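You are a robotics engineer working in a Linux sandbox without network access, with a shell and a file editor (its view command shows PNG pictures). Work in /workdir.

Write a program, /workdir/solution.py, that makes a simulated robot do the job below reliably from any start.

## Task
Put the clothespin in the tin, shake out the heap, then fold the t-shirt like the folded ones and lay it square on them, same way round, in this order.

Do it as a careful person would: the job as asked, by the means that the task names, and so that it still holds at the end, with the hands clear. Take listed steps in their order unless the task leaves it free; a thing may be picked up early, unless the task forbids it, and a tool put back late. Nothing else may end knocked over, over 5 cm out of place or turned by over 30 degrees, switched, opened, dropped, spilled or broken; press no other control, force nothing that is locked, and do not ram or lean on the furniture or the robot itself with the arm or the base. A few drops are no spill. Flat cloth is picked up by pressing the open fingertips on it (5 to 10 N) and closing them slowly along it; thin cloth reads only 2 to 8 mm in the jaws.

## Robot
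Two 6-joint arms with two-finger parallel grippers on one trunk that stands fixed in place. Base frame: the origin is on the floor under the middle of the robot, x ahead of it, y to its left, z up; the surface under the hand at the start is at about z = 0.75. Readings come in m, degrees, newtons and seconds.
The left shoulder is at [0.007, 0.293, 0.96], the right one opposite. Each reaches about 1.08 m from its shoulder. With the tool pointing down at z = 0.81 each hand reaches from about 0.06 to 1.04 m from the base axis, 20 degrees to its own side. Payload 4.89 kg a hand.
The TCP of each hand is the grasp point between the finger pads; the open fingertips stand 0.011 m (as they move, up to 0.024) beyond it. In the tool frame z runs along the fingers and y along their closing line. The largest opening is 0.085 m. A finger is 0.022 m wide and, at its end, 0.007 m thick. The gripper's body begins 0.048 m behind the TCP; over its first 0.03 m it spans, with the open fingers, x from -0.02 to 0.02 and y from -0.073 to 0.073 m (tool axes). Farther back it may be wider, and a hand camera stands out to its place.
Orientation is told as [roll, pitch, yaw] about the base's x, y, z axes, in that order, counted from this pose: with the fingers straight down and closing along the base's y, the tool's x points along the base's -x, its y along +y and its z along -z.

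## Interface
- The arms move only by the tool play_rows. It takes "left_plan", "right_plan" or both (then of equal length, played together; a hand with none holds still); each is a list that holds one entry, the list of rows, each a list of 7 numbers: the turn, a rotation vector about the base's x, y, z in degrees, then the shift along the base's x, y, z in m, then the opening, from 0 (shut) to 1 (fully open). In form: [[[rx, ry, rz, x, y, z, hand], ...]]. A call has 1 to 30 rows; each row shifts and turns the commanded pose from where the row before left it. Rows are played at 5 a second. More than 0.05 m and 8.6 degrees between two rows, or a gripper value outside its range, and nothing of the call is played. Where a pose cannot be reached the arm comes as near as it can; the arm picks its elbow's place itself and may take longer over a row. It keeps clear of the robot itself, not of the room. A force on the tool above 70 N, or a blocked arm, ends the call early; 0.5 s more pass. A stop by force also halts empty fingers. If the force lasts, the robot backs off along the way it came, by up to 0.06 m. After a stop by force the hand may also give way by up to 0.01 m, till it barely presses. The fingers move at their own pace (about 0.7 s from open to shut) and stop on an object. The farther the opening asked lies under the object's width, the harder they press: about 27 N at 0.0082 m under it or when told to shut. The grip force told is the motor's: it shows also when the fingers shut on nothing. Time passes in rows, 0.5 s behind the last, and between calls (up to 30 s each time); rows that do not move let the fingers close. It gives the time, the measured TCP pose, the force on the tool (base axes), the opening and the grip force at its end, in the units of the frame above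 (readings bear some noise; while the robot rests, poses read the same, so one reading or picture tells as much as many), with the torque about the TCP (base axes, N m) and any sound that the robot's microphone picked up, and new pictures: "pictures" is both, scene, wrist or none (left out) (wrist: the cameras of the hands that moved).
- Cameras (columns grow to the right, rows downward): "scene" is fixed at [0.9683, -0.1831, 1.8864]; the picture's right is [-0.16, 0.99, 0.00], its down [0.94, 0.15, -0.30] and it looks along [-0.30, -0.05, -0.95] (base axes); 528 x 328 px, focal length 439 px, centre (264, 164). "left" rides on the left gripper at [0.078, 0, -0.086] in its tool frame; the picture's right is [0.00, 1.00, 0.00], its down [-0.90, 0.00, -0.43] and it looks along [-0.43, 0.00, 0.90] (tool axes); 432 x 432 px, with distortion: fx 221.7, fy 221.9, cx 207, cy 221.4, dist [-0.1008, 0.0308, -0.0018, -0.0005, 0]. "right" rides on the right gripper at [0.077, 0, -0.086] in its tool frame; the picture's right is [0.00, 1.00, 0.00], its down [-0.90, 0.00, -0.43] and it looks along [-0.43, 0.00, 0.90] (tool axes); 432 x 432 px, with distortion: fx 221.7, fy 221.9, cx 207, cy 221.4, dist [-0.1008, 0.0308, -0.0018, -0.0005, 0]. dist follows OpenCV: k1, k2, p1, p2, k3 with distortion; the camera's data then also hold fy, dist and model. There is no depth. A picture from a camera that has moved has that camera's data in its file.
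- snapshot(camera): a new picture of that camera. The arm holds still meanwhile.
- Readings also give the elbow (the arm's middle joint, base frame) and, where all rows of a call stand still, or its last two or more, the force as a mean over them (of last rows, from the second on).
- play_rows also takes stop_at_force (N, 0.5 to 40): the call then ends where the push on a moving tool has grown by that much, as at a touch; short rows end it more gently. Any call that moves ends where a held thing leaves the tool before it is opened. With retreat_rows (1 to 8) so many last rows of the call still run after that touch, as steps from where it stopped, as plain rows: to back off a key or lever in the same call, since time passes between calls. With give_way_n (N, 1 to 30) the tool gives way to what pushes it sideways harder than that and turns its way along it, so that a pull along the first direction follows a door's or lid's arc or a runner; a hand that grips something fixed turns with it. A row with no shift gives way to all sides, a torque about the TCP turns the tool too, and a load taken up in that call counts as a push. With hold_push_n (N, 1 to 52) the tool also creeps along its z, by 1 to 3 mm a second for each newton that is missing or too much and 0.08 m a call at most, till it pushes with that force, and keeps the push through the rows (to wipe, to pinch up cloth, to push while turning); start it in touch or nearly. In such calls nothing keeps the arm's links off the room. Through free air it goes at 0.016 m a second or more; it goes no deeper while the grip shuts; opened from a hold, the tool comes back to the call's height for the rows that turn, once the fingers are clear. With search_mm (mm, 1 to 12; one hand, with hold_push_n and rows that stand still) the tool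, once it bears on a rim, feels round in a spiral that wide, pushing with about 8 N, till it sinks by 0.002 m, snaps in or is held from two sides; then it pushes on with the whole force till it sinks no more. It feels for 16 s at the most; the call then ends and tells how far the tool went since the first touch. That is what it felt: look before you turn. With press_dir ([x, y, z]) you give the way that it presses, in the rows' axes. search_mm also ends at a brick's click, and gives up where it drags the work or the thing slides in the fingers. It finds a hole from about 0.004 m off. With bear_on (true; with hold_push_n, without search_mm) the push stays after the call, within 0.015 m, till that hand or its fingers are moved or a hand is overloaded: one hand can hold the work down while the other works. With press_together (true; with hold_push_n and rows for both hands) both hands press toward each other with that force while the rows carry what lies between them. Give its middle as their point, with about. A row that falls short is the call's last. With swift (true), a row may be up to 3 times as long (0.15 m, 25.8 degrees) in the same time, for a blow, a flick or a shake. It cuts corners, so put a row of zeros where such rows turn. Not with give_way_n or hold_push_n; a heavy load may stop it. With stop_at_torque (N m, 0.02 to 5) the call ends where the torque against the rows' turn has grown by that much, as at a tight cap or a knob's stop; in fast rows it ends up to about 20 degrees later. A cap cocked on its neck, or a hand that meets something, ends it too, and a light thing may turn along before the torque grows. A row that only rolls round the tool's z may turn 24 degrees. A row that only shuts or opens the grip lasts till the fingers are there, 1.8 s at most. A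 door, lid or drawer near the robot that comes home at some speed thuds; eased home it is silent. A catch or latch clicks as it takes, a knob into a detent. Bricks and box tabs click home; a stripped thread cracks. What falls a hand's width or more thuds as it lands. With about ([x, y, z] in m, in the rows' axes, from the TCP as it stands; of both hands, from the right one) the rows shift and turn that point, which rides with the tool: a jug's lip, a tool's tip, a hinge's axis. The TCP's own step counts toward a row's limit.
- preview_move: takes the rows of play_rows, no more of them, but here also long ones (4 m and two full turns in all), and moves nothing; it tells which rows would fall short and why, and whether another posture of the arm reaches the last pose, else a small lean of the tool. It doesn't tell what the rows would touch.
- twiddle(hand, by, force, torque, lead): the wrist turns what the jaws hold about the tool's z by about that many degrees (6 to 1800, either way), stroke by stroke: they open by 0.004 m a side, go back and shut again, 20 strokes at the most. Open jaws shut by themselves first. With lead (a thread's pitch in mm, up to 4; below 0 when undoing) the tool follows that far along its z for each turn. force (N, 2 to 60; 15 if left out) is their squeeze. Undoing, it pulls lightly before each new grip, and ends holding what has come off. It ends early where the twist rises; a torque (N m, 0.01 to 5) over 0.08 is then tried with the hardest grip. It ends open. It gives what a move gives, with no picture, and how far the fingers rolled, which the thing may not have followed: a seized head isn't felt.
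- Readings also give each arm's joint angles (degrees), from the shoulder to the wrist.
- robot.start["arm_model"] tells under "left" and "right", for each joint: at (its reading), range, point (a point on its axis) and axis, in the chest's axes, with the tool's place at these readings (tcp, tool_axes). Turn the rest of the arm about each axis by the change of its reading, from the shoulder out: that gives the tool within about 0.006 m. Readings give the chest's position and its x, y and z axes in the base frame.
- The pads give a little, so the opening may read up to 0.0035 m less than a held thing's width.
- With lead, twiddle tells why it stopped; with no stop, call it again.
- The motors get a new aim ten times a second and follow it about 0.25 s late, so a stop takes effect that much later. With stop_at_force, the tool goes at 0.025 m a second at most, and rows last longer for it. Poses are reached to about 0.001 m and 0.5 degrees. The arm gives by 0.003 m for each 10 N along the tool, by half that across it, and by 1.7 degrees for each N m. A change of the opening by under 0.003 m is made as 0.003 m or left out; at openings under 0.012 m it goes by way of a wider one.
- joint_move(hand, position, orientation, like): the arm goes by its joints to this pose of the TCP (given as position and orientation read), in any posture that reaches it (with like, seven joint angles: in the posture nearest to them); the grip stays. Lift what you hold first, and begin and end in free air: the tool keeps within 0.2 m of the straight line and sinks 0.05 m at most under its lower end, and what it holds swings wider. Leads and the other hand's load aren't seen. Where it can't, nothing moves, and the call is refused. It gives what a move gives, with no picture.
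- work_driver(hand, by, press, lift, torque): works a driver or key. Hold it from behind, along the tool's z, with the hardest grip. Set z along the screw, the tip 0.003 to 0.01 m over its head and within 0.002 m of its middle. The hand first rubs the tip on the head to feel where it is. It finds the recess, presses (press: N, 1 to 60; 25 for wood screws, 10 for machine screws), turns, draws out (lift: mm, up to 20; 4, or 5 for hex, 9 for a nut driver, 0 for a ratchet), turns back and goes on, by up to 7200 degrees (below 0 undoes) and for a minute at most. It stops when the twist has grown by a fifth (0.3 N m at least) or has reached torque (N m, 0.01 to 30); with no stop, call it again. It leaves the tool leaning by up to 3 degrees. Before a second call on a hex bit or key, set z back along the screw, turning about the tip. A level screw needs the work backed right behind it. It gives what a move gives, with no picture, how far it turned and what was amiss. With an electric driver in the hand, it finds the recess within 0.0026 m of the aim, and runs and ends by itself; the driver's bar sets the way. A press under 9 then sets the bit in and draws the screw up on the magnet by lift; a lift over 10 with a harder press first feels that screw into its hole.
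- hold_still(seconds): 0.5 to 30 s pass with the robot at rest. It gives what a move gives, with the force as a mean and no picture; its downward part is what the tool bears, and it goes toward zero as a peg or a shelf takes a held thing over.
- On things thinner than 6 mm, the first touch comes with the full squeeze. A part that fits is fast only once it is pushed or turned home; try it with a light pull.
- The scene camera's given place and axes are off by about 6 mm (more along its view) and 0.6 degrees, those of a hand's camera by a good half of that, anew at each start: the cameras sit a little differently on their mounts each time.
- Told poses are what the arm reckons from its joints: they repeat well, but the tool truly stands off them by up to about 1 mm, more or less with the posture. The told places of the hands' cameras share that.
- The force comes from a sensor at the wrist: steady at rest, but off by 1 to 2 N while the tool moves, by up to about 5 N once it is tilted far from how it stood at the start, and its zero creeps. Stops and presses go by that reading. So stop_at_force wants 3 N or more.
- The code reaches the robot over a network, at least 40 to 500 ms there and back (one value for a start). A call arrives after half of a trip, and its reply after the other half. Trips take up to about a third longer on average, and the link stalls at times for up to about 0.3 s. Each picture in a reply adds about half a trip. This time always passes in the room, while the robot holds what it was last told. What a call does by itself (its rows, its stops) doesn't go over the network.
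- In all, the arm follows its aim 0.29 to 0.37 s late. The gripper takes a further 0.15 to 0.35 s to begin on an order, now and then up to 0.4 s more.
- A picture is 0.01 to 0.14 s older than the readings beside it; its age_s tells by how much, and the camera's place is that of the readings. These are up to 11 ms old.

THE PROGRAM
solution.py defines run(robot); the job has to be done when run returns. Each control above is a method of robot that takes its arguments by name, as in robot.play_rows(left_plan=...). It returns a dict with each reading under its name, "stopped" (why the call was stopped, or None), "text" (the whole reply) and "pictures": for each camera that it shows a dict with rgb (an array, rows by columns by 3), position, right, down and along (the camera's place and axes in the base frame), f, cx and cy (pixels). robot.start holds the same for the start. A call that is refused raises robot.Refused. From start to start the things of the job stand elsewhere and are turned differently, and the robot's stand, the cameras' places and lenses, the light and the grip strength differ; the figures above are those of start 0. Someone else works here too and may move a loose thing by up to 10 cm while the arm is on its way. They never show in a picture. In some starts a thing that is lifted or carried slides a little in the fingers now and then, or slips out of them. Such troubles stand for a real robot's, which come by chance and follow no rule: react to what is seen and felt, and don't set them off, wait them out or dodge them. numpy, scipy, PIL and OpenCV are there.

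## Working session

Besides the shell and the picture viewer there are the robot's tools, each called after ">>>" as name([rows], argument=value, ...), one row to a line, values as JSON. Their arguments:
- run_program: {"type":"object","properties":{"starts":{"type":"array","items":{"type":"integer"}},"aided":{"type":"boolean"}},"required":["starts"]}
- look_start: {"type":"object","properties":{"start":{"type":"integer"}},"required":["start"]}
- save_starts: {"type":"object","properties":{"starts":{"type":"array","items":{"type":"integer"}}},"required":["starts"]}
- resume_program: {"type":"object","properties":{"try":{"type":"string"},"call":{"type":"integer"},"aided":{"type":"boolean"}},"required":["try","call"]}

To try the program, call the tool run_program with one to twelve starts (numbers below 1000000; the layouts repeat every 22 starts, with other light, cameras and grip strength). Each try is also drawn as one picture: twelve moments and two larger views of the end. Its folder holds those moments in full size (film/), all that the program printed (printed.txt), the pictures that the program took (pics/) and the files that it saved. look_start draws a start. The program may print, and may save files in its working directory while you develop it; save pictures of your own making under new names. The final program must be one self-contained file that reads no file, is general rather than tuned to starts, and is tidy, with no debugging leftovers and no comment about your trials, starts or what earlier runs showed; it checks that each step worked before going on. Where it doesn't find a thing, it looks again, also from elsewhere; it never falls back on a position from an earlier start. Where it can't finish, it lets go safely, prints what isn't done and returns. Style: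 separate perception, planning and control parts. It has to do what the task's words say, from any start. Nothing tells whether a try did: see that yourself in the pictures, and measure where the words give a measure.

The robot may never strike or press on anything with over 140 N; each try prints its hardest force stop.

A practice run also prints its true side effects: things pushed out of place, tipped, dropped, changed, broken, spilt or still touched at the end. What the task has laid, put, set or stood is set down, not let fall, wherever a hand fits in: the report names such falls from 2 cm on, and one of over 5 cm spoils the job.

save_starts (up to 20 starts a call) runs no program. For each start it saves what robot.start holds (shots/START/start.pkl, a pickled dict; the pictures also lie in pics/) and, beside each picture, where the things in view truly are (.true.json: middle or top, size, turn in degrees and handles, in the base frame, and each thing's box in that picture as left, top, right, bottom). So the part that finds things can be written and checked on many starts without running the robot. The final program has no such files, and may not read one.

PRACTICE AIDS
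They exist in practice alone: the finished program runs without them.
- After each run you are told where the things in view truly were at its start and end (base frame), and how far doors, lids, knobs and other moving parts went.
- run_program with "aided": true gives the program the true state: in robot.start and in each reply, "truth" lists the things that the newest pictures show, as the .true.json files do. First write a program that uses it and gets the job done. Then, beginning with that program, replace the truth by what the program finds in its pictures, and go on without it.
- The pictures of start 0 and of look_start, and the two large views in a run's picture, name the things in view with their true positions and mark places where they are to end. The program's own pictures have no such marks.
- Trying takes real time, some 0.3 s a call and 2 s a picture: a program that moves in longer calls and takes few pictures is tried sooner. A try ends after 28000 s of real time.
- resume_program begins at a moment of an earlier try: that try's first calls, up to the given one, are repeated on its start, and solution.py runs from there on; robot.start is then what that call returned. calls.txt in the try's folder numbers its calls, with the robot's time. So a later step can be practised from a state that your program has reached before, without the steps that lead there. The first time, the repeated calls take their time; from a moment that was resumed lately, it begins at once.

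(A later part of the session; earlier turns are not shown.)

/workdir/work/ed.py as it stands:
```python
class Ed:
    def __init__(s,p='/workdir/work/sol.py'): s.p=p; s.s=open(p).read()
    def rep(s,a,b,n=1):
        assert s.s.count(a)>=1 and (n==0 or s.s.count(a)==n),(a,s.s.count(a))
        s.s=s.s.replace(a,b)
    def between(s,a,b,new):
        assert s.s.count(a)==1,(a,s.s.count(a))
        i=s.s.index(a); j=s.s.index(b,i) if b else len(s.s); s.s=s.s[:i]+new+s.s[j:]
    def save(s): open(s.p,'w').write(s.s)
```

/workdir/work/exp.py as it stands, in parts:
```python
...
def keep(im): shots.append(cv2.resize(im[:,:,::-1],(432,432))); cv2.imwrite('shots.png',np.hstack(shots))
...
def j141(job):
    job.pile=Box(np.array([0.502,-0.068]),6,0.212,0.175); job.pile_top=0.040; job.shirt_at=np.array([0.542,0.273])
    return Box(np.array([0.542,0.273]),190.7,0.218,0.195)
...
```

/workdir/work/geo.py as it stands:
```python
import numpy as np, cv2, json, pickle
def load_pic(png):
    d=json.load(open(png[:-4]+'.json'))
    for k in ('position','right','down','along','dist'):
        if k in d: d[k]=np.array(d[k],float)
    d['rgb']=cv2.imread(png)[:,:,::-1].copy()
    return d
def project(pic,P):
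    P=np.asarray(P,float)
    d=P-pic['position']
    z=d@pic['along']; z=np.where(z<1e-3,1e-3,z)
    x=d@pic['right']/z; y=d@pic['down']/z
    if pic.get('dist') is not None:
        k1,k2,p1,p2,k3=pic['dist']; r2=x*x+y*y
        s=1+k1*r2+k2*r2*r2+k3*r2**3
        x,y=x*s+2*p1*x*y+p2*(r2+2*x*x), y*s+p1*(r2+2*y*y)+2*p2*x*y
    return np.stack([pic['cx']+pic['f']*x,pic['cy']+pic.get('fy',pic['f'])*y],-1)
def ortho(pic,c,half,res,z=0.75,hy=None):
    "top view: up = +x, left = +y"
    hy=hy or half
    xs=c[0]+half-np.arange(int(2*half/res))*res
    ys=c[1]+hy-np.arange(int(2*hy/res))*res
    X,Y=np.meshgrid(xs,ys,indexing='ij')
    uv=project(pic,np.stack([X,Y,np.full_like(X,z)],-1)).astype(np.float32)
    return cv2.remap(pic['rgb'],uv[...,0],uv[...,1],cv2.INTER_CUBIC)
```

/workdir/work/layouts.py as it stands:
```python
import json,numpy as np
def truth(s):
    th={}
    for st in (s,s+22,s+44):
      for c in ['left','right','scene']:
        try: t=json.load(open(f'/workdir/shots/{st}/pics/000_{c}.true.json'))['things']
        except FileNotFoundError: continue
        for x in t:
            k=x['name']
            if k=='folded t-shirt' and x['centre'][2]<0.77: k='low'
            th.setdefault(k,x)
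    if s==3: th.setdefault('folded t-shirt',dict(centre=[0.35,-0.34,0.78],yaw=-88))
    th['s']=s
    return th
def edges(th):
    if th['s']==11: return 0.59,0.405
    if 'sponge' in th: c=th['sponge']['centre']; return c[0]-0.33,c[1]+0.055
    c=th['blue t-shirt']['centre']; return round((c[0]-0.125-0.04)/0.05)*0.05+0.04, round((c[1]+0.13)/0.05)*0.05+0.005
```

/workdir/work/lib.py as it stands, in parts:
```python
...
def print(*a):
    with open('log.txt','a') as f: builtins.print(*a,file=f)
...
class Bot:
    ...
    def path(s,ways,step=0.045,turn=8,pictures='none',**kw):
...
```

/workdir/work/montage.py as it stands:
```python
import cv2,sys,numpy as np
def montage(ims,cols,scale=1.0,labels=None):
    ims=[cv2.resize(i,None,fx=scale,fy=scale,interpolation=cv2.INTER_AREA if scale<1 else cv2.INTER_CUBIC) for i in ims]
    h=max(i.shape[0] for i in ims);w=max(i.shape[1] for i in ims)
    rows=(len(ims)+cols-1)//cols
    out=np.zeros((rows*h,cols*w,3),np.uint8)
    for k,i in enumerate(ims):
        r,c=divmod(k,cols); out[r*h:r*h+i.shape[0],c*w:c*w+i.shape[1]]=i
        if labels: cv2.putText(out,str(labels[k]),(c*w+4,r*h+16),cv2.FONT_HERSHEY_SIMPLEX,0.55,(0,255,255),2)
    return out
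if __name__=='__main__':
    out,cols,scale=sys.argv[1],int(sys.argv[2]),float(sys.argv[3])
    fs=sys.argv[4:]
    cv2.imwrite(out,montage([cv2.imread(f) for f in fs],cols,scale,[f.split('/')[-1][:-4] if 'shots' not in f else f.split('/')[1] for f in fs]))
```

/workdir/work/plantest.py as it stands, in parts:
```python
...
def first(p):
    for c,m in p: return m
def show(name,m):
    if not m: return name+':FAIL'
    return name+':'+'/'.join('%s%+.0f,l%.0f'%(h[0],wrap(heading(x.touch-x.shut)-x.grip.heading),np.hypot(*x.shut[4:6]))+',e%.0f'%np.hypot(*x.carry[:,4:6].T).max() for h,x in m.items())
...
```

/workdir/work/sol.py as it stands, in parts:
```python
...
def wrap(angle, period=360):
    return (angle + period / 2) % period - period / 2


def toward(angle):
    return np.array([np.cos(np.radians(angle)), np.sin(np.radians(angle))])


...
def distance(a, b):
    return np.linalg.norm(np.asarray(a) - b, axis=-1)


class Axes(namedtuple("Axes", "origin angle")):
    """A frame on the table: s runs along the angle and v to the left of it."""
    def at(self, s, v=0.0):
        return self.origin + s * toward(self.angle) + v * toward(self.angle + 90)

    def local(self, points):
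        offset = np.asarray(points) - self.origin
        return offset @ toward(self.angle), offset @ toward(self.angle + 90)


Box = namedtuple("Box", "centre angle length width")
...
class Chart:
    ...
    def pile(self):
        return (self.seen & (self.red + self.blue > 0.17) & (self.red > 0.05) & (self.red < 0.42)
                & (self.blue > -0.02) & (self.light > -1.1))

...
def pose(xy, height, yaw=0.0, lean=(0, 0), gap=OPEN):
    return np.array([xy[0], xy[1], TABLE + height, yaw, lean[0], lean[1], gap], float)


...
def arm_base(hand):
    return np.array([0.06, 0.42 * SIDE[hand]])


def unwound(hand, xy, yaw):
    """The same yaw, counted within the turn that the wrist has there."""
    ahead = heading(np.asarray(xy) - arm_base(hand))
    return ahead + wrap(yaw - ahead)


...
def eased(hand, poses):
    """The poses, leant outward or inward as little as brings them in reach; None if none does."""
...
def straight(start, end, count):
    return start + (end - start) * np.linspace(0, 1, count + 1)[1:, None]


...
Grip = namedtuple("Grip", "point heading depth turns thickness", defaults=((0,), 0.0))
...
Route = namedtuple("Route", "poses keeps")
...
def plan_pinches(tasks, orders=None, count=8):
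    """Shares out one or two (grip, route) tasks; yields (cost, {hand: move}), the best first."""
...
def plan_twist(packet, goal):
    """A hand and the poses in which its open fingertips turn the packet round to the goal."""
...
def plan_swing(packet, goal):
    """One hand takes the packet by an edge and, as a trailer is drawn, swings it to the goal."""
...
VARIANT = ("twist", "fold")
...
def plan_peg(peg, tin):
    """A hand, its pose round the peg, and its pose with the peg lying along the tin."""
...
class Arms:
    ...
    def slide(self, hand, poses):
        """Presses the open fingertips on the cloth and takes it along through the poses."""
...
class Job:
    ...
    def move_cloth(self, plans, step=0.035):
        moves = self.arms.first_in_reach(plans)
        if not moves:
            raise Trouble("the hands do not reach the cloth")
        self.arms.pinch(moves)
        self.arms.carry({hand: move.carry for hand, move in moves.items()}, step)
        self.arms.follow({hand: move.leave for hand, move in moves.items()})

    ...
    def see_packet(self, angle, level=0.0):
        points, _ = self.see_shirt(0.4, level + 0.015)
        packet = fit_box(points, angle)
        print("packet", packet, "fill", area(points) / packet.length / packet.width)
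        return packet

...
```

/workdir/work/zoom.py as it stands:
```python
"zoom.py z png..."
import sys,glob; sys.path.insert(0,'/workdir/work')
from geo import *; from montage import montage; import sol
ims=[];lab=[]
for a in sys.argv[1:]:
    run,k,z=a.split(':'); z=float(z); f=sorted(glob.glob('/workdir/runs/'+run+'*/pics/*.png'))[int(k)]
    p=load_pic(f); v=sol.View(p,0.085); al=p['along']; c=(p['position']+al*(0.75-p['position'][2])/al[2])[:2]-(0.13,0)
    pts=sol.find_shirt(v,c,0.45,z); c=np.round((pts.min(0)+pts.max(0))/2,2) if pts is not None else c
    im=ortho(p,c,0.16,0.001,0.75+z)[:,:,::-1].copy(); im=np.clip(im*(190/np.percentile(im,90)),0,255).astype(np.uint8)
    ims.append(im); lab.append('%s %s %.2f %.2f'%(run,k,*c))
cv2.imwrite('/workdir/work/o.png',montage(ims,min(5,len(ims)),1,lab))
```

>>> resume_program(try="036_start141", call=104, aided=true)

```text
start 141: the program ran to its end; ended at 257 s after 23 calls; force stops 0; side effects: none; picture: runs/038_start141/film.png
truly, at the start (base frame, m): clothespin middle [0.488, 0.305, 0.758], turned 102.0 degrees; peg tin top [0.711, 0.053, 0.754], turned -91.0 degrees; blue t-shirt middle [0.479, 0.763, 0.782], its own corners (two of the hem, then the upper outer ends) [[0.478, 0.683, 0.751], [0.475, 0.756, 0.751], [0.581, 0.805, 0.751], [0.399, 0.713, 0.751]], the middle of its top edge [0.507, 0.845, 0.755], 20% lying open; folded t-shirt middle [0.506, -0.065, 0.781], turned -85.0 degrees; folded t-shirt middle [0.508, -0.071, 0.76], turned -87.0 degrees; tin middle [0.711, 0.053, 0.767], turned -91.0 degrees; rose stem middle [0.78, 0.62, 0.752], turned 0.0 degrees; pencil middle [0.75, 0.71, 0.754], turned -2.0 degrees; sponge middle [0.67, 0.8, 0.766]; rose stem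 middle [0.78, 0.655, 0.752], turned 2.0 degrees; wide three-petal cone middle [0.882, 0.046, 0.768], its own corners [[0.847, 0.08, 0.766], [0.855, 0.007, 0.759], [0.873, 0.007, 0.78], [0.908, 0.052, 0.753]], 49% lying open; narrow three-petal cone middle [0.879, -0.036, 0.777], its own corners [[0.853, -0.007, 0.752], [0.867, -0.074, 0.752], [0.904, -0.064, 0.752], [0.91, -0.009, 0.751]], 67% lying open
truly, at the end (base frame, m): clothespin middle [0.71, 0.052, 0.762], turned 90.0 degrees; peg tin top [0.711, 0.053, 0.754], turned -91.0 degrees; blue t-shirt middle [0.52, -0.063, 0.811], its own corners (two of the hem, then the upper outer ends) [[0.608, 0.008, 0.792], [0.566, -0.086, 0.794], [0.588, -0.117, 0.797], [0.548, -0.002, 0.793]], the middle of its top edge [0.606, -0.064, 0.808], 26% lying open; folded t-shirt middle [0.506, -0.065, 0.781], turned -85.0 degrees; folded t-shirt middle [0.508, -0.071, 0.76], turned -87.0 degrees; tin middle [0.711, 0.053, 0.767], turned -91.0 degrees; narrow three-petal cone middle [0.879, -0.036, 0.777], its own corners [[0.853, -0.007, 0.752], [0.867, -0.074, 0.752], [0.904, -0.064, 0.752], [0.91, -0.009, 0.751]], 67% lying open; rose stem middle [0.78, 0.62, 0.752], turned 0.0 degrees; wide three-petal cone middle [0.882, 0.046, 0.768], its own corners [[0.847, 0.08, 0.766], [0.855, 0.007, 0.759], [0.873, 0.007, 0.78], [0.908, 0.052, 0.753]], 49% lying open; rose stem middle [0.78, 0.655, 0.752], turned 2.0 degrees; pencil middle [0.75, 0.71, 0.754], turned -2.0 degrees
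```

```bash
cd /workdir; cat runs/038_start141/log.txt | cut -c1-260; python3 work/zoom.py 038:-3:0.015 038:-2:0.04 038:-1:0.06; ls runs/038_start141/pics | tail
```

```text
Fri Dec 25 20:13:50 2026
  * variant st(job,j141(job))
#1 preview w0.5 every row is in reach
      T clothespin [0.71, 0.052, 0.762] 90.0
      T blue t-shirt [[0.466, 0.216, 0.762], [0.467, 0.301, 0.767], [0.557, 0.359, 0.768], [0.533, 0.209, 0.77]] neck [0.425, 0.272, 0.752] open 0.3 top 0.793 box [[0.653, 0.192, 0.772], [0.629, 0.387, 0.769], [0.42, 0.347, 0.766], [0.458, 0.167, 0.775]]
      T folded t-shirt [0.506, -0.065, 0.781] -85.0
      T tin [0.711, 0.053, 0.767] -91.0
#2 218.1 w1 n5 travel<slide<stack L [0.542, 0.273, 0.843] [0, 0, -80] F[0.9, -0.4, 0.4] o0.0805 R [0.52, -0.3, 1.061] [0, 0, 0] F[-0.1, 0.8, 0.0] o0.0851 
#3 219.8 w4 n4 slide<stack<st L [0.543, 0.273, 0.766] [0, 0, -79] F[-1.2, -0.1, 7.9] o0.0812 
      T blue t-shirt [[0.466, 0.216, 0.761], [0.466, 0.3, 0.764], [0.557, 0.358, 0.768], [0.533, 0.21, 0.77]] neck [0.424, 0.272, 0.752] open 0.3 top 0.795 box [[0.651, 0.191, 0.765], [0.627, 0.383, 0.776], [0.42, 0.346, 0.77], [0.459, 0.169, 0.777]]
#4 225.9 w31 n25 slide<stack<st L [0.631, 0.29, 0.766] [0, 0, 103] F[-1.3, -0.4, 8.5] o0.0815 
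      T blue t-shirt [[0.71, 0.342, 0.761], [0.706, 0.261, 0.764], [0.613, 0.205, 0.767], [0.642, 0.35, 0.77]] neck [0.749, 0.287, 0.752] open 0.29 top 0.793 box [[0.752, 0.217, 0.769], [0.719, 0.389, 0.776], [0.528, 0.375, 0.766], [0.542, 0.182, 0.774]]
#5 227.2 w6 n2 slide<stack<st L [0.631, 0.29, 0.843] [0, 0, 103] F[0.3, -0.6, 0.1] o0.0805 STOP stopped in row 2 (left hand): the held thing left the tool; the commanded pose is now the measured one
      > stopped in row 2 (left hand): the held thing left the tool; the commanded pose is now the measured one
      T blue t-shirt [[0.71, 0.342, 0.762], [0.706, 0.26, 0.766], [0.613, 0.204, 0.767], [0.642, 0.351, 0.77]] neck [0.749, 0.286, 0.752] open 0.3 top 0.792 box [[0.752, 0.215, 0.767], [0.719, 0.39, 0.775], [0.527, 0.376, 0.763], [0.54, 0.18, 0.769]]
#6 preview w1.2 every row is in reach
#7 229.9 w1 n7 travel<look<look L [0.697, 0.29, 1.055] [0, 7, 0] F[-0.2, -0.2, 0.0] o0.0845 R [0.52, -0.3, 1.061] [0, 0, 0] F[-0.3, 0.8, 0.3] o0.0851 
#8 snapshot {'camera': 'left'} view<look<look<locate
  * packet Box(centre=array([0.641, 0.29 ]), angle=np.float64(9.04179622712202), length=np.float64(0.220926378709576), width=np.float64(0.19113294532109468)) fill 0.9744635636969846
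#9 preview w0.4 every row is in reach
#10 232.3 w1 n3 travel<look<look L [0.52, 0.482, 1.06] [0, 0, 0] F[0.4, -0.5, -0.1] o0.0845 R [0.569, -0.068, 1.035] [0, 7, 0] F[-0.7, 0.8, 0.4] o0.0851 
#11 snapshot {'camera': 'right'} view<look<look<locate
  * pile Box(centre=array([ 0.501, -0.068]), angle=np.float64(5.943542694223794), length=np.float64(0.21425844221247684), width=np.float64(0.1769169517636745))
#12 preview w0.6 every row is in reach
#13 preview w0.3 every row is in reach
#14 236.4 w2 n9 travel<pinch<move_cloth L [0.544, 0.275, 0.851] [0, 0, 99] F[0.4, -0.4, -0.2] o0.0561 R [0.52, -0.628, 1.06] [0, 0, 0] F[-0.6, 0.8, -0.4] o0.0851 
#15 snapshot {'camera': 'left'} view<pinch<move_cloth
#16 238.7 w4 n4 pinch<move_cloth<stack L [0.544, 0.275, 0.773] [0, 0, 99] F[0.0, -0.1, 4.8] o0.0564 
      T blue t-shirt [[0.71, 0.342, 0.762], [0.706, 0.26, 0.766], [0.613, 0.205, 0.767], [0.642, 0.351, 0.77]] neck [0.749, 0.286, 0.752] open 0.3 top 0.792 box [[0.751, 0.215, 0.768], [0.719, 0.39, 0.776], [0.527, 0.375, 0.764], [0.541, 0.182, 0.773]]
#17 241.2 w14 n3 pinch<move_cloth<stack L [0.572, 0.279, 0.778] [0, 0, 99] F[0.9, -1.2, 4.6] o0.0063 
      T blue t-shirt [[0.713, 0.346, 0.762], [0.712, 0.26, 0.765], [0.619, 0.205, 0.767], [0.646, 0.353, 0.77]] neck [0.754, 0.288, 0.752] open 0.28 top 0.793 box [[0.757, 0.214, 0.769], [0.721, 0.395, 0.775], [0.528, 0.362, 0.763], [0.544, 0.195, 0.775]]
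#18 248.2 w36 n30 carry<move_cloth<stack L [0.545, -0.063, 0.964] [-8, 0, 96] F[0.5, -0.9, 0.4] o0.0059 
      T blue t-shirt [[0.634, -0.014, 0.773], [0.596, -0.079, 0.793], [0.594, -0.115, 0.8], [0.57, -0.008, 0.793]] neck [0.642, -0.061, 0.779] open 0.19 top 0.964 box [[0.657, -0.15, 0.787], [0.665, 0.013, 0.793], [0.522, 0.019, 0.813], [0.514, -0.112, 0.883]]
#19 250.5 w15 n7 carry<move_cloth<stack L [0.409, -0.078, 0.832] [-25, 0, 96] F[1.2, -1.2, 1.0] o0.0059 
      T blue t-shirt [[0.608, 0.008, 0.795], [0.565, -0.086, 0.796], [0.588, -0.117, 0.798], [0.548, -0.002, 0.793]] neck [0.605, -0.065, 0.812] open 0.24 top 0.852 box [[0.605, 0.02, 0.808], [0.453, 0.017, 0.803], [0.407, -0.105, 0.802], [0.612, -0.156, 0.816
#20 252.6 w10 n6 move_cloth<stack<st L [0.38, -0.08, 0.93] [-25, 0, 96] F[0.8, -1.3, 0.5] o0.0432 
      T blue t-shirt [[0.608, 0.008, 0.792], [0.566, -0.086, 0.794], [0.588, -0.117, 0.797], [0.548, -0.002, 0.793]] neck [0.606, -0.064, 0.808] open 0.26 top 0.848 box [[0.606, 0.022, 0.804], [0.454, 0.018, 0.803], [0.408, -0.111, 0.808], [0.615, -0.156, 0.81
#21 preview w0.8 every row is in reach
#22 256.4 w3 n8 travel<look<look L [0.52, 0.481, 1.06] [0, 0, 0] F[0.0, -0.2, 0.4] o0.0851 R [0.569, -0.068, 1.054] [0, 7, 0] F[-1.4, 0.1, 0.3] o0.0851 
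#23 snapshot {'camera': 'right'} view<look<look<locate
  * packet Box(centre=array([ 0.511, -0.06 ]), angle=np.float64(0.47485720301231704), length=np.float64(0.22910673880272142), width=np.float64(0.18325146967723288)) fill 0.8962668780623412
END Fri Dec 25 20:16:06 2026 wall 136
132_left.json
132_left.png
141_left.json
141_left.png
144_right.json
144_right.png
148_left.json
148_left.png
158_right.json
158_right.png
```

View /workdir/runs/038_start141/shots.png

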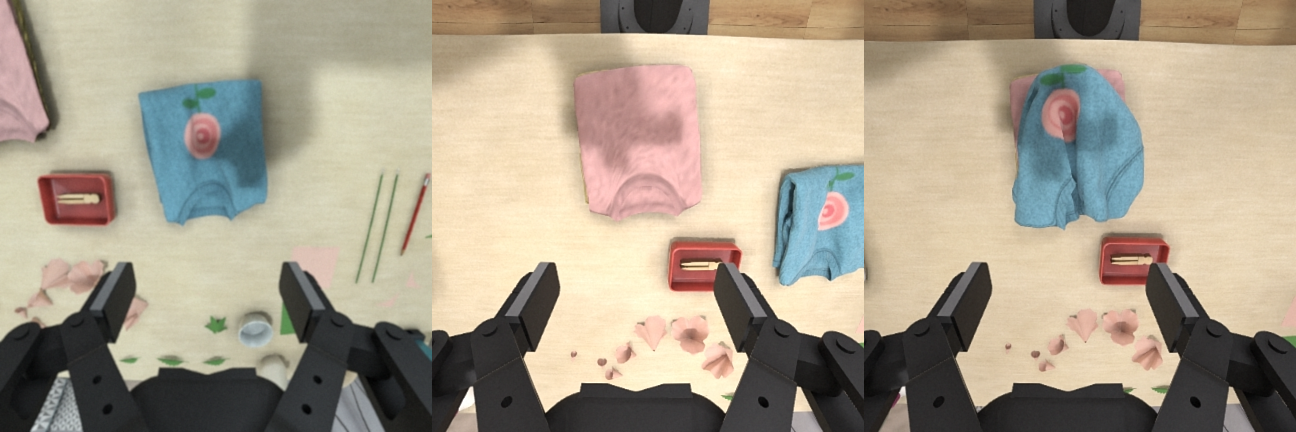

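View /workdir/runs/038_start141/film.png

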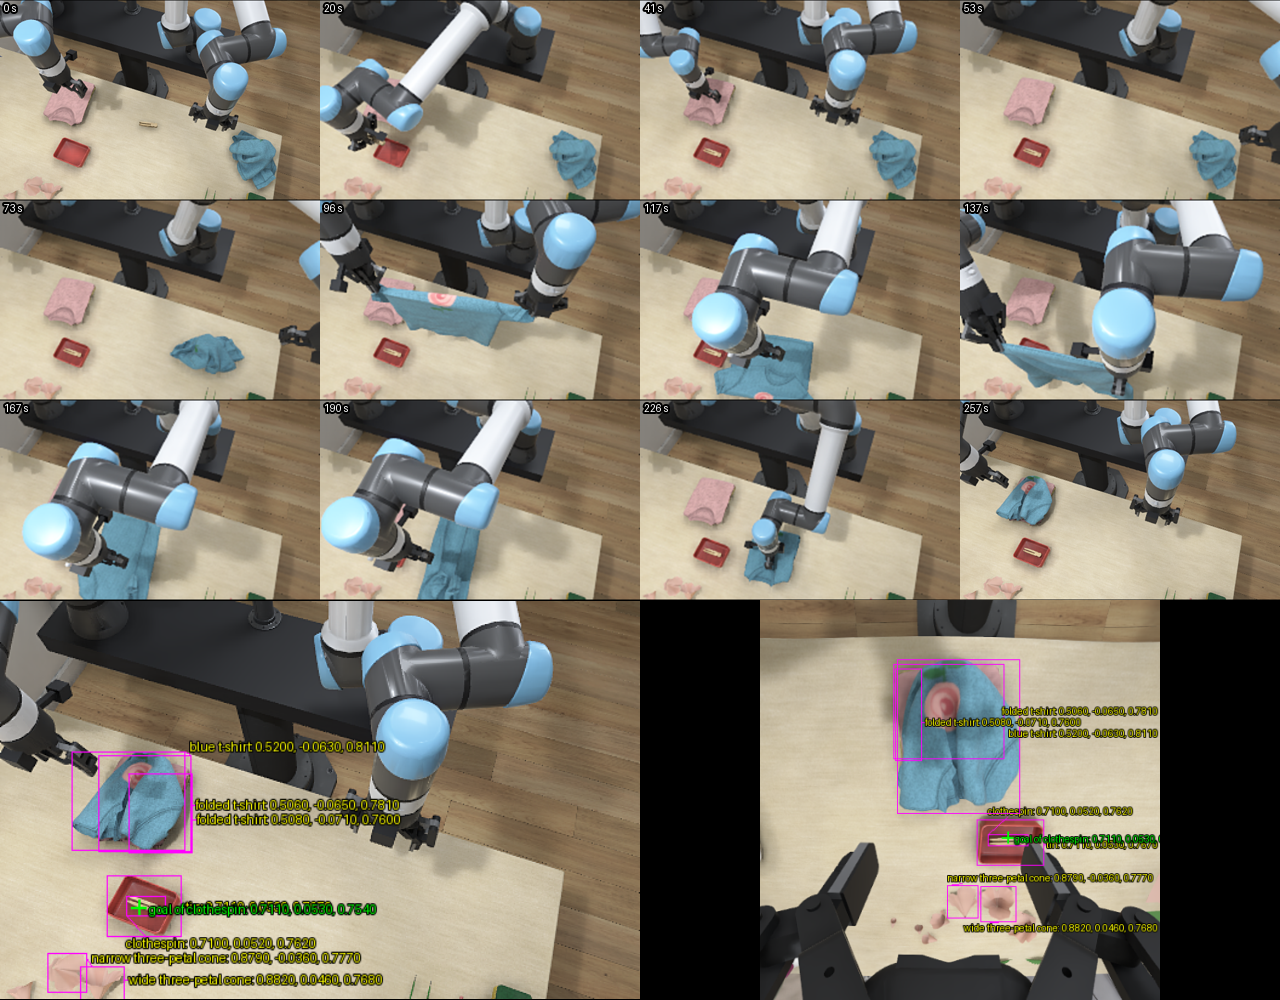

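```bash
cd /workdir; cat > work/reach2.py <<'EOF'
import sys; sys.path.insert(0,'/workdir/work')
from plantest import *
def ok(hand,P):
    e=eased(hand,P)
    return None if e is None else np.hypot(*e[:,4:6].T).max()
for s in range(22):
    th=truth(s); T=th['folded t-shirt']; pile=Axes(np.array(T['centre'][:2]),T['yaw']+90); tin=np.array(th['peg tin']['top'][:2])
    out=[]
    for dy in (0,0.04,0.1,0.15,0.2,0.25):
        best=None
        for yaw in (0,90,180,-90):
            P=np.array([pose(pile.at(-0.085+ss,0.07)+(0,dy),0.042+h,unwound('left',pile.origin,yaw),gap=0) for ss,h in((0.21,0.228),(0.21,0.2),(0.13,0.15),(0.045,0.07),(0,0.02))])
            r=ok('left',P)
            if r is not None and (best is None or r<best): best=r
        out.append('--' if best is None else '%2.0f'%best)
    print(s,pile.origin,'%.0f'%pile.angle,'d=%.2f'%distance(pile.origin,arm_base('left')),'tin',np.round(pile.local(tin),2),*out)
EOF
python3 work/reach2.py
```

```text
0 [ 0.7 -0.6] 3 d=1.20 tin [ 0.22 -0.  ] -- -- -- 62 46 36
1 [ 0.66 -0.76] 1 d=1.32 tin [0.21 0.02] -- -- -- -- -- --
2 [ 0.65 -0.46] 3 d=1.06 tin [0.22 0.02] 50 40 30 22 16 10
3 [ 0.35 -0.38] 9 d=0.85 tin [ 0.22 -0.  ]  0  0  0  0  0  0
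4 [ 0.35 -0.22] -4 d=0.70 tin [0.2 0.1]  0  0  0  0  0  0
5 [ 0.51 -0.32] 2 d=0.87 tin [0.2  0.02]  6  0  0  0  0  0
6 [ 0.56 -0.61] 7 d=1.14 tin [0.2  0.04] -- 60 42 32 22 16
7 [ 0.56 -0.48] 4 d=1.03 tin [0.2 0. ] 36 30 20 12  6  0
8 [ 0.55 -0.51] 7 d=1.05 tin [0.21 0.03] 42 32 22 14  8  2
9 [ 0.51 -0.07] 5 d=0.66 tin [0.21 0.1 ]  0  0  0  0  0  0
10 [ 0.69 -0.54] 1 d=1.14 tin [0.22 0.03] -- -- 58 44 34 26
11 [ 0.75 -0.48] 5 d=1.13 tin [0.22 0.03] -- -- 54 42 34 28
12 [ 0.51 -0.54] 3 d=1.06 tin [0.21 0.03] 44 34 24 16  8  2
13 [ 0.6  -0.56] 7 d=1.12 tin [0.22 0.06] -- 54 38 30 22 14
14 [ 0.45 -0.47] 3 d=0.98 tin [0.21 0.03] 24 16  8  0  0  0
15 [ 0.6  -0.34] 8 d=0.94 tin [ 0.2  -0.09] 18 12  4  0  0  0
16 [ 0.64 -0.34] 3 d=0.96 tin [0.21 0.  ] 26 20 14  8  2  0
17 [ 0.6  -0.44] 2 d=1.01 tin [0.22 0.07] 36 30 20 14  6  0
18 [ 0.65 -0.32] -4 d=0.95 tin [ 0.21 -0.01] 28 22 14  8  4  0
19 [ 0.55 -0.37] -2 d=0.93 tin [0.21 0.03] 20 14  6  0  0  0
20 [0.45 0.01] 7 d=0.56 tin [0.23 0.08]  0  0  0  0  0  0
21 [ 0.55 -0.43] 4 d=0.98 tin [ 0.21 -0.04] 26 20 12  4  0  0
```

```bash
cd /workdir; for d in runs/0{17,18,19,20,21,22,23,24,25,26,27,28,29,30,31}_start118; do echo "$d $(grep -h 'variant' $d/log.txt | cut -c1-230) $(grep -h laid $d/log.txt | sed 's/np.float64//g; s/\(\.[0-9][0-9][0-9]\)[0-9]*/\1/g')"; done; python3 - <<'EOF'
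import cv2,glob,numpy as np,sys
sys.path.insert(0,'/workdir/work')
from montage import montage
ims=[];lab=[]
for n in range(17,32):
    try:
        im=cv2.imread(glob.glob('/workdir/runs/%03d_*/shots.png'%n)[0]); ims.append(im[20:290,-432+80:-80].copy()); lab.append(str(n))
    except Exception as e: pass
cv2.imwrite('/workdir/work/o.png',montage(ims,5,1,lab))
EOF
```

```text
runs/017_start118   * variant transfer(arms,packet,pile,gv=-0.09,head=40,depth=0.05,hang=0.29)   * laid Box(centre=array([ 0.556, -0.505]), angle=(20.533), length=(0.220), width=(0.213)) 0.040
runs/018_start118   * variant transfer(arms,packet,pile)   * laid Box(centre=array([ 0.571, -0.515]), angle=(-4.097), length=(0.219), width=(0.144)) 0.031
runs/019_start118   * variant tr2(arms,packet,pile,[(-0.01,0.04,20),(-0.02,0.1,40),(-0.02,0.2,50),(-0.02,0.28,50)],[(0.16,0.23,50),(0.16,0.18,50),(0.1,0.135,50),(0.04,0.065,50),(0,0.025,45)],off=-0.012)   * laid Box(centre=array([ 0.551, -0.518]), angle=(-3.197), length=(0.214), width=(0.163)) 0.032
runs/020_start118   * variant tr2(arms,packet,pile,[(-0.01,0.04,0),(-0.02,0.1,0),(-0.02,0.2,0),(-0.02,0.28,0)],[(0.19,0.24,0),(0.19,0.19,0),(0.12,0.14,10),(0.04,0.065,22),(0,0.02,32)],off=-0.012)   * laid Box(centre=array([ 0.558, -0.523]), angle=(0.004), length=(0.223), width=(0.156)) 0.032
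runs/021_start118   * variant tr2(arms,packet,pile,[(-0.01,0.04,20),(-0.02,0.1,40),(-0.02,0.2,35),(-0.02,0.28,22)],[(0.19,0.23,22),(0.19,0.175,22),(0.13,0.16,15),(0.1,0.1,5),(0.06,0.055,5),(0.025,0.03,15),(0,0.02,30)],off=-0.012,cut=-3)   * laid Box(centre=array([ 0.56 , -0.519]), angle=(-2.163), length=(0.226), width=(0.150)) 0.031
runs/022_start118   * variant tr2(arms,packet,pile,[(-0.01,0.04,20),(-0.02,0.1,40),(-0.02,0.2,50),(-0.02,0.28,50)],[(0.16,0.23,50),(0.16,0.18,50),(0.1,0.135,50),(0.085,0.115,45,0.02),(0.07,0.095,40,-0.02),(0.055,0.08,35,0.02),(0.04,0.065,30,-0.02),   * laid Box(centre=array([ 0.55 , -0.515]), angle=(-3.147), length=(0.215), width=(0.165)) 0.032
runs/023_start118   * variant tr2(arms,packet,pile,[(-0.01,0.04,15),(-0.02,0.1,30),(-0.02,0.2,30),(-0.02,0.26,30)],[(0.15,0.21,30),(0.15,0.16,30),(0.1,0.13,30),(0.05,0.07,30),(0,0.03,30)],off=-0.022,depth=0.068) 
runs/024_start118   * variant drag(arms,packet,pile)   * laid Box(centre=array([ 0.554, -0.506]), angle=(9.782), length=(0.198), width=(0.177)) 0.034
runs/025_start118   * variant twist(arms,packet)     p=find_shirt(v,pile.centre,0.4,0.06); sol.print('laid',fit_box(p,pile.angle),len(p)*9e-6)
runs/026_start118   * variant uturn(arms,packet,pile)   * laid Box(centre=array([ 0.521, -0.547]), angle=(3.583), length=(0.211), width=(0.161)) 0.031
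runs/027_start118   * variant uturn(arms,packet,pile,second=0,tw=True)   * laid Box(centre=array([ 0.559, -0.511]), angle=(14.176), length=(0.231), width=(0.183)) 0.036
runs/028_start118   * variant drag(arms,packet,pile,h=0.105,lean=-10,depth=0.042,along=0.012)   * laid Box(centre=array([ 0.545, -0.508]), angle=(14.374), length=(0.211), width=(0.177)) 0.036
runs/029_start118   * variant tr2(arms,packet,pile._replace(angle=187.5),[(-0.0,0.04,5),(0.02,0.1,8),(0.07,0.18,8),(0.1,0.26,8)],[(0.16,0.22,8),(0.16,0.185,8),(0.12,0.14,8),(0.04,0.065,10),(0,0.02,25)],off=-0.012)   * laid Box(centre=array([ 0.563, -0.51 ]), angle=(0.985), length=(0.202), width=(0.168)) 0.033
runs/030_start118   * variant drag(arms,twist2(arms,packet,pile),pile,h=0.115,lean=-10,depth=0.042,along=-0.005)   * laid Box(centre=array([ 0.55 , -0.513]), angle=(8.851), length=(0.211), width=(0.177)) 0.036
runs/031_start118   * variant sideturn(arms,packet,pile)   * laid Box(centre=array([ 0.551, -0.512]), angle=(9.619), length=(0.205), width=(0.182)) 0.037
```

View /workdir/work/o.png

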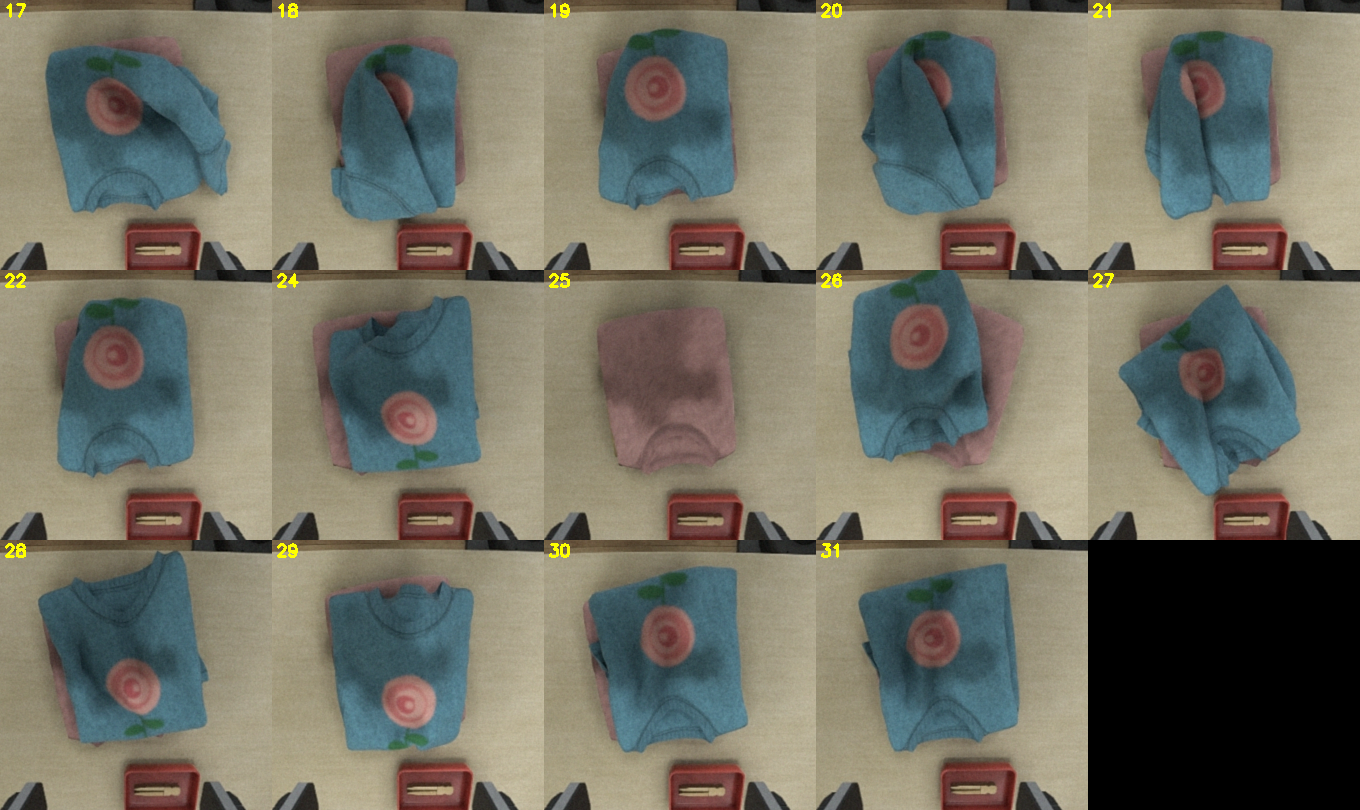

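```bash
cd /workdir; cp work/sol.py work/sol_v4.py; python3 - <<'EOF'
import sys; sys.path.insert(0,'work')
from ed import Ed
e=Ed()
e.between('def plan_swing(','def plan_peg(','''# The packet is peeled up by its fold and brushed down on the pile: (s, height, lean) of the grips.
PEEL_PROFILE = [(0.0, 0.04, 5), (0.02, 0.1, 8), (0.07, 0.18, 8), (0.1, 0.27, 8)]
STACK_PROFILE = [(0.19, 0.228, 8), (0.19, 0.2, 8), (0.12, 0.15, 8), (0.045, 0.07, 10),
                 (0, 0.02, 25)]
ONE_HAND = False


def plan_stacking(packet, pile, top):
    """The hands lift the packet by the corners of its fold and lay it on the pile, collar first."""
    depth = 0.035
    source = Axes(Axes(packet.centre, packet.angle).at(depth - packet.length / 2), packet.angle)
    target = Axes(Axes(pile.centre, pile.angle).at(depth - 0.01 - packet.length / 2),
                  packet.angle + wrap(pile.angle - packet.angle))

    def task(side):
        v = side * (packet.width / 2 - 0.025)
        grip = Grip(source.at(0, v), source.angle + 180, depth,
                    tuple(-side * turn for turn in (0, 15, 30, 45)), 0.002)
        up, down = ([pose(axes.at(s, v), level + height, axes.angle + 180,
                          lean * toward(axes.angle), 0) for s, height, lean in profile]
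                    for axes, level, profile in ((source, 0, PEEL_PROFILE),
                                                 (target, top, STACK_PROFILE)))
        poses = np.vstack([up, straight(up[-1], down[0], 3), down[1:]])
        return grip, Route(poses, np.ones(len(poses)))

    return plan_pinches([task(1), task(-1)], [("left", "right")], 12)


''')
e.rep('''        if VARIANT[0] == "twist":
            self.arms.slide(*plan_twist(packet, goal))
        else:
            self.move_cloth(plan_swing(packet, goal), 0.03)
''','''        self.arms.slide(*plan_twist(packet, goal))
''')
e.save()
EOF
cat > work/reach3.py <<'EOF'
import sys; sys.path.insert(0,'/workdir/work')
from plantest import *
for s in map(int,sys.argv[1:]) if len(sys.argv)>1 else range(22):
    th=truth(s); T=th['folded t-shirt']; e=np.array(edges(th))
    out=[]
    for dy in (0,0.1,0.2,0.3):
        pile=Box(np.array(T['centre'][:2])+(0,dy),T['yaw']+90,0.213,0.177)
        pk=Box(np.array([e[0]+0.17,max(e[1]-0.47,pile.centre[1]+0.25)]),pile.angle,0.222,0.188)
        out.append(show('%.1f'%dy,first(plan_stacking(pk,pile,0.042))))
    print(s,*out,flush=True)
EOF
time python3 work/reach3.py
```

```text
0 0.0:FAIL 0.1:FAIL 0.2:l+0,l0,e42/r+0,l0,e25 0.3:l+0,l0,e26/r+0,l0,e25
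1 0.0:FAIL 0.1:FAIL 0.2:FAIL 0.3:l+0,l0,e50/r+0,l0,e25
2 0.0:l+0,l0,e46/r+0,l0,e25 0.1:l+0,l0,e28/r+0,l0,e25 0.2:l+0,l0,e25/r+0,l0,e25 0.3:l+0,l0,e25/r+0,l0,e25
3 0.0:FAIL 0.1:FAIL 0.2:l+0,l0,e25/r+0,l0,e10 0.3:l+0,l10,e25/r+0,l10,e17
4 0.0:FAIL 0.1:FAIL 0.2:FAIL 0.3:FAIL
5 0.0:l-0,l0,e25/r+0,l0,e0 0.1:l-0,l0,e25/r+0,l0,e21 0.2:l-0,l0,e25/r+0,l0,e25 0.3:l+0,l0,e25/r-0,l0,e25
6 0.0:FAIL 0.1:l+0,l0,e38/r+0,l0,e25 0.2:l+0,l0,e20/r+0,l0,e25 0.3:l+0,l0,e25/r+0,l0,e25
7 0.0:l+0,l0,e34/r+0,l0,e25 0.1:l+0,l0,e18/r+0,l0,e25 0.2:l+0,l0,e25/r+0,l0,e25 0.3:l+0,l0,e25/r+0,l0,e25
8 0.0:l+0,l0,e38/r+0,l0,e25 0.1:l+0,l0,e20/r+0,l0,e25 0.2:l+0,l0,e25/r+0,l0,e25 0.3:l+0,l0,e25/r+0,l0,e25
9 0.0:l-0,l0,e25/r-0,l0,e25 0.1:l-0,l0,e25/r-0,l0,e25 0.2:l-0,l0,e25/r-0,l0,e25 0.3:l-0,l0,e20/r-0,l0,e25
10 0.0:FAIL 0.1:l+0,l0,e52/r+0,l0,e25 0.2:l+0,l0,e32/r+0,l0,e25 0.3:l+0,l0,e25/r+0,l0,e25
11 0.0:FAIL 0.1:l+0,l0,e50/r-0,l0,e25 0.2:l+0,l0,e32/r+0,l0,e25 0.3:l-0,l0,e25/r+0,l0,e25
12 0.0:l+0,l0,e42/r+0,l0,e0 0.1:l+0,l0,e22/r+0,l0,e19 0.2:l+0,l0,e6/r+0,l0,e15 0.3:l+0,l0,e25/r+0,l0,e17
13 0.0:FAIL 0.1:l+0,l0,e36/r+0,l0,e25 0.2:l+0,l0,e25/r+0,l0,e25 0.3:l+0,l0,e25/r+0,l0,e25
14 0.0:FAIL 0.1:l+0,l0,e6/r+0,l0,e10 0.2:l+0,l0,e25/r+0,l0,e0 0.3:l+0,l0,e25/r+0,l0,e16
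15 0.0:l+0,l0,e25/r+0,l0,e25 0.1:l+0,l0,e25/r+0,l0,e25 0.2:l+0,l0,e25/r+0,l0,e25 0.3:l+0,l0,e25/r+0,l0,e25
16 0.0:l+0,l0,e25/r+0,l0,e25 0.1:l+0,l0,e25/r+0,l0,e25 0.2:l+0,l0,e25/r+0,l0,e25 0.3:l+0,l0,e25/r+0,l0,e25
17 0.0:l+0,l0,e33/r+0,l0,e25 0.1:l+0,l0,e25/r+0,l0,e25 0.2:l+0,l0,e25/r+0,l0,e25 0.3:l+0,l0,e25/r+0,l0,e25
18 0.0:l+0,l0,e25/r+0,l0,e25 0.1:l+0,l0,e25/r+0,l0,e25 0.2:l-0,l0,e25/r+0,l0,e25 0.3:l-0,l0,e25/r-0,l0,e25
19 0.0:l+0,l0,e25/r+0,l0,e21 0.1:l+0,l0,e25/r+0,l0,e23 0.2:l-0,l0,e25/r+0,l0,e25 0.3:l-0,l0,e25/r+0,l0,e25
20 0.0:l-0,l10,e25/r-0,l0,e25 0.1:l-0,l10,e25/r-0,l0,e25 0.2:l+0,l10,e14/r-0,l0,e25 0.3:l+0,l0,e10/r-0,l20,e32
21 0.0:l+0,l0,e24/r+0,l0,e25 0.1:l+0,l0,e25/r+0,l0,e23 0.2:l+0,l0,e25/r+0,l0,e25 0.3:l+0,l0,e25/r+0,l0,e25
real	0m22.833s
user	0m22.911s
sys	0m0.056s
```

```bash
cd /workdir; cat >> work/exp.py <<'EOF'
def st2(job,packet,pile,**k):
    for n,v in k.items(): setattr(sol,n,v)
    job.move_cloth(plan_stacking(packet,pile,job.pile_top),0.03)
    job.shirt_at=pile.centre; job.see_packet(pile.angle,job.pile_top); keep(job.views[-1].picture['rgb'])
def k141(job):
    j141(job); return Box(np.array([0.641,0.29]),9.04,0.221,0.191), Box(np.array([0.501,-0.068]),5.94,0.214,0.177)
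EOF
echo "st2(job,*k141(job))" > work/queue.txt; tail -25 runs/038_start141/calls.txt
```

```text
103 215.3 s play_rows
104 215.7 s snapshot
105 216.2 s preview_move
106 218.1 s play_rows
107 219.8 s play_rows
108 225.9 s play_rows
109 227.2 s play_rows
110 227.5 s preview_move
111 229.9 s play_rows
112 230.2 s snapshot
113 230.8 s preview_move
114 232.3 s play_rows
115 232.6 s snapshot
116 233.2 s preview_move
117 233.6 s preview_move
118 236.4 s play_rows
119 236.8 s snapshot
120 238.7 s play_rows
121 241.2 s play_rows
122 248.2 s play_rows
123 250.5 s play_rows
124 252.6 s play_rows
125 252.9 s preview_move
126 256.4 s play_rows
127 256.8 s snapshot
```

>>> resume_program(try="038_start141", call=115, aided=true)

```text
start 141: the program ran to its end; ended at 257 s after 13 calls; force stops 0; side effects: none; picture: runs/039_start141/film.png
truly, at the start (base frame, m): clothespin middle [0.488, 0.305, 0.758], turned 102.0 degrees; peg tin top [0.711, 0.053, 0.754], turned -91.0 degrees; blue t-shirt middle [0.479, 0.763, 0.782], its own corners (two of the hem, then the upper outer ends) [[0.478, 0.683, 0.751], [0.475, 0.756, 0.751], [0.581, 0.805, 0.751], [0.399, 0.713, 0.751]], the middle of its top edge [0.507, 0.845, 0.755], 20% lying open; folded t-shirt middle [0.506, -0.065, 0.781], turned -85.0 degrees; folded t-shirt middle [0.508, -0.071, 0.76], turned -87.0 degrees; tin middle [0.711, 0.053, 0.767], turned -91.0 degrees; rose stem middle [0.78, 0.62, 0.752], turned 0.0 degrees; pencil middle [0.75, 0.71, 0.754], turned -2.0 degrees; sponge middle [0.67, 0.8, 0.766]; rose stem middle [0.78, 0.655, 0.752], turned 2.0 degrees; wide three-petal cone middle [0.882, 0.046, 0.768], its own corners [[0.847, 0.08, 0.766], [0.855, 0.007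, 0.759], [0.873, 0.007, 0.78], [0.908, 0.052, 0.753]], 49% lying open; narrow three-petal cone middle [0.879, -0.036, 0.777], its own corners [[0.853, -0.007, 0.752], [0.867, -0.074, 0.752], [0.904, -0.064, 0.752], [0.91, -0.009, 0.751]], 67% lying open
truly, at the end (base frame, m): clothespin middle [0.71, 0.052, 0.762], turned 90.0 degrees; peg tin top [0.711, 0.053, 0.754], turned -91.0 degrees; blue t-shirt middle [0.493, -0.07, 0.805], its own corners (two of the hem, then the upper outer ends) [[0.559, -0.019, 0.811], [0.581, -0.107, 0.805], [0.495, -0.153, 0.802], [0.514, -0.001, 0.81]], the middle of its top edge [0.61, -0.073, 0.793], 30% lying open; folded t-shirt middle [0.506, -0.065, 0.781], turned -85.0 degrees; folded t-shirt middle [0.508, -0.071, 0.76], turned -87.0 degrees; tin middle [0.711, 0.053, 0.767], turned -91.0 degrees; narrow three-petal cone middle [0.879, -0.036, 0.777], its own corners [[0.853, -0.007, 0.752], [0.867, -0.074, 0.752], [0.904, -0.064, 0.752], [0.91, -0.009, 0.751]], 67% lying open; wide three-petal cone middle [0.882, 0.046, 0.768], its own corners [[0.847, 0.08, 0.766], [0.855, 0.007, 0.759], [0.873, 0.007, 0.78], [0.908, 0.052, 0.753]], 49% lying open
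```

```bash
cd /workdir; cat runs/039_start141/log.txt | cut -c1-260 | tail -22; python3 work/zoom.py 039:-1:0.06
```

```text
      T blue t-shirt [[0.71, 0.342, 0.762], [0.706, 0.26, 0.766], [0.613, 0.204, 0.767], [0.642, 0.351, 0.77]] neck [0.749, 0.286, 0.752] open 0.3 top 0.792 box [[0.752, 0.215, 0.767], [0.719, 0.39, 0.775], [0.527, 0.376, 0.763], [0.54, 0.18, 0.769]]
      T folded t-shirt [0.506, -0.065, 0.781] -85.0
      T tin [0.711, 0.053, 0.767] -91.0
#2 preview w0.4 every row is in reach
#3 236.5 w3 n7 travel<pinch<move_cloth L [0.531, 0.344, 0.853] [0, 0, -81] F[0.9, -0.2, 0.1] o0.0505 R [0.552, 0.205, 0.853] [0, 0, 99] F[-0.7, 0.9, 0.3] o0.0528 
#4 snapshot {'camera': 'left'} view<pinch<move_cloth
#5 snapshot {'camera': 'right'} view<pinch<move_cloth
#6 239.8 w9 n4 pinch<move_cloth<st2 L [0.531, 0.343, 0.777] [1, 0, -81] F[2.0, -1.0, 10.8] o0.0521 R [0.554, 0.205, 0.778] [-1, 0, 99] F[0.8, 0.9, 11.1] o0.0512 
      T blue t-shirt [[0.709, 0.342, 0.764], [0.702, 0.255, 0.768], [0.613, 0.204, 0.758], [0.642, 0.351, 0.77]] neck [0.744, 0.281, 0.752] open 0.29 top 0.784 box [[0.745, 0.205, 0.767], [0.716, 0.391, 0.775], [0.525, 0.373, 0.76], [0.542, 0.179, 0.764]]
#7 242.3 w19 n3 pinch<move_cloth<st2 L [0.555, 0.347, 0.781] [0, 0, -81] F[-2.4, -0.8, 8.7] o0.0073 R [0.578, 0.209, 0.782] [0, 0, 99] F[-3.0, 2.0, 8.6] o0.0083 
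      T blue t-shirt [[0.712, 0.346, 0.763], [0.707, 0.258, 0.767], [0.62, 0.205, 0.759], [0.645, 0.353, 0.77]] neck [0.747, 0.285, 0.752] open 0.26 top 0.785 box [[0.751, 0.208, 0.766], [0.717, 0.395, 0.776], [0.545, 0.378, 0.756], [0.578, 0.186, 0.776]]
#8 249.2 w47 n30 carry<move_cloth<st2 L [0.505, 0.003, 0.942] [8, 0, -84] F[0.2, -0.7, 0.7] o0.0069 R [0.521, -0.137, 0.943] [-8, 0, 96] F[0.6, 0.8, -0.2] o0.0076 
      T blue t-shirt [[0.592, -0.015, 0.807], [0.592, -0.104, 0.802], [0.538, -0.147, 0.859], [0.54, 0.005, 0.822]] neck [0.631, -0.071, 0.775] open 0.19 top 0.943 box [[0.64, -0.151, 0.786], [0.606, 0.05, 0.789], [0.501, 0.034, 0.916], [0.52, -0.16, 0.937]]
#9 251.4 w19 n6 carry<move_cloth<st2 L [0.399, -0.008, 0.83] [25, 0, -84] F[1.3, -1.5, 1.5] o0.0069 R [0.414, -0.148, 0.831] [-25, 0, 96] F[1.8, 0.5, -0.9] o0.0073 
      T blue t-shirt [[0.558, -0.019, 0.811], [0.581, -0.107, 0.806], [0.495, -0.152, 0.802], [0.514, -0.001, 0.809]] neck [0.61, -0.072, 0.793] open 0.28 top 0.832 box [[0.607, -0.153, 0.827], [0.572, 0.051, 0.809], [0.397, 0.021, 0.823], [0.416, -0.171, 0.82
#10 253.6 w12 n6 move_cloth<st2<<module> L [0.369, -0.011, 0.93] [25, 0, -84] F[0.9, -1.4, 0.8] o0.0376 R [0.384, -0.151, 0.93] [-25, 0, 96] F[1.5, 0.8, -1.4] o0.0383 
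      T blue t-shirt [[0.559, -0.019, 0.811], [0.581, -0.107, 0.805], [0.495, -0.153, 0.802], [0.514, -0.001, 0.81]] neck [0.61, -0.073, 0.793] open 0.3 top 0.828 box [[0.608, -0.154, 0.824], [0.576, 0.049, 0.812], [0.388, 0.021, 0.813], [0.405, -0.172, 0.814]
#11 preview w0.8 every row is in reach
#12 256.4 w2 n6 travel<look<look L [0.52, 0.482, 1.061] [0, 0, 0] F[-0.3, -1.0, -0.1] o0.0851 R [0.568, -0.068, 1.055] [0, 7, 0] F[-1.5, 0.2, 0.5] o0.0851 
#13 snapshot {'camera': 'right'} view<look<look<locate
  * packet Box(centre=array([ 0.496, -0.07 ]), angle=np.float64(7.827669784475352), length=np.float64(0.2209695793644449), width=np.float64(0.20597527632606055)) fill 0.9827686972387211
END Fri Dec 25 20:24:03 2026 wall 116
```

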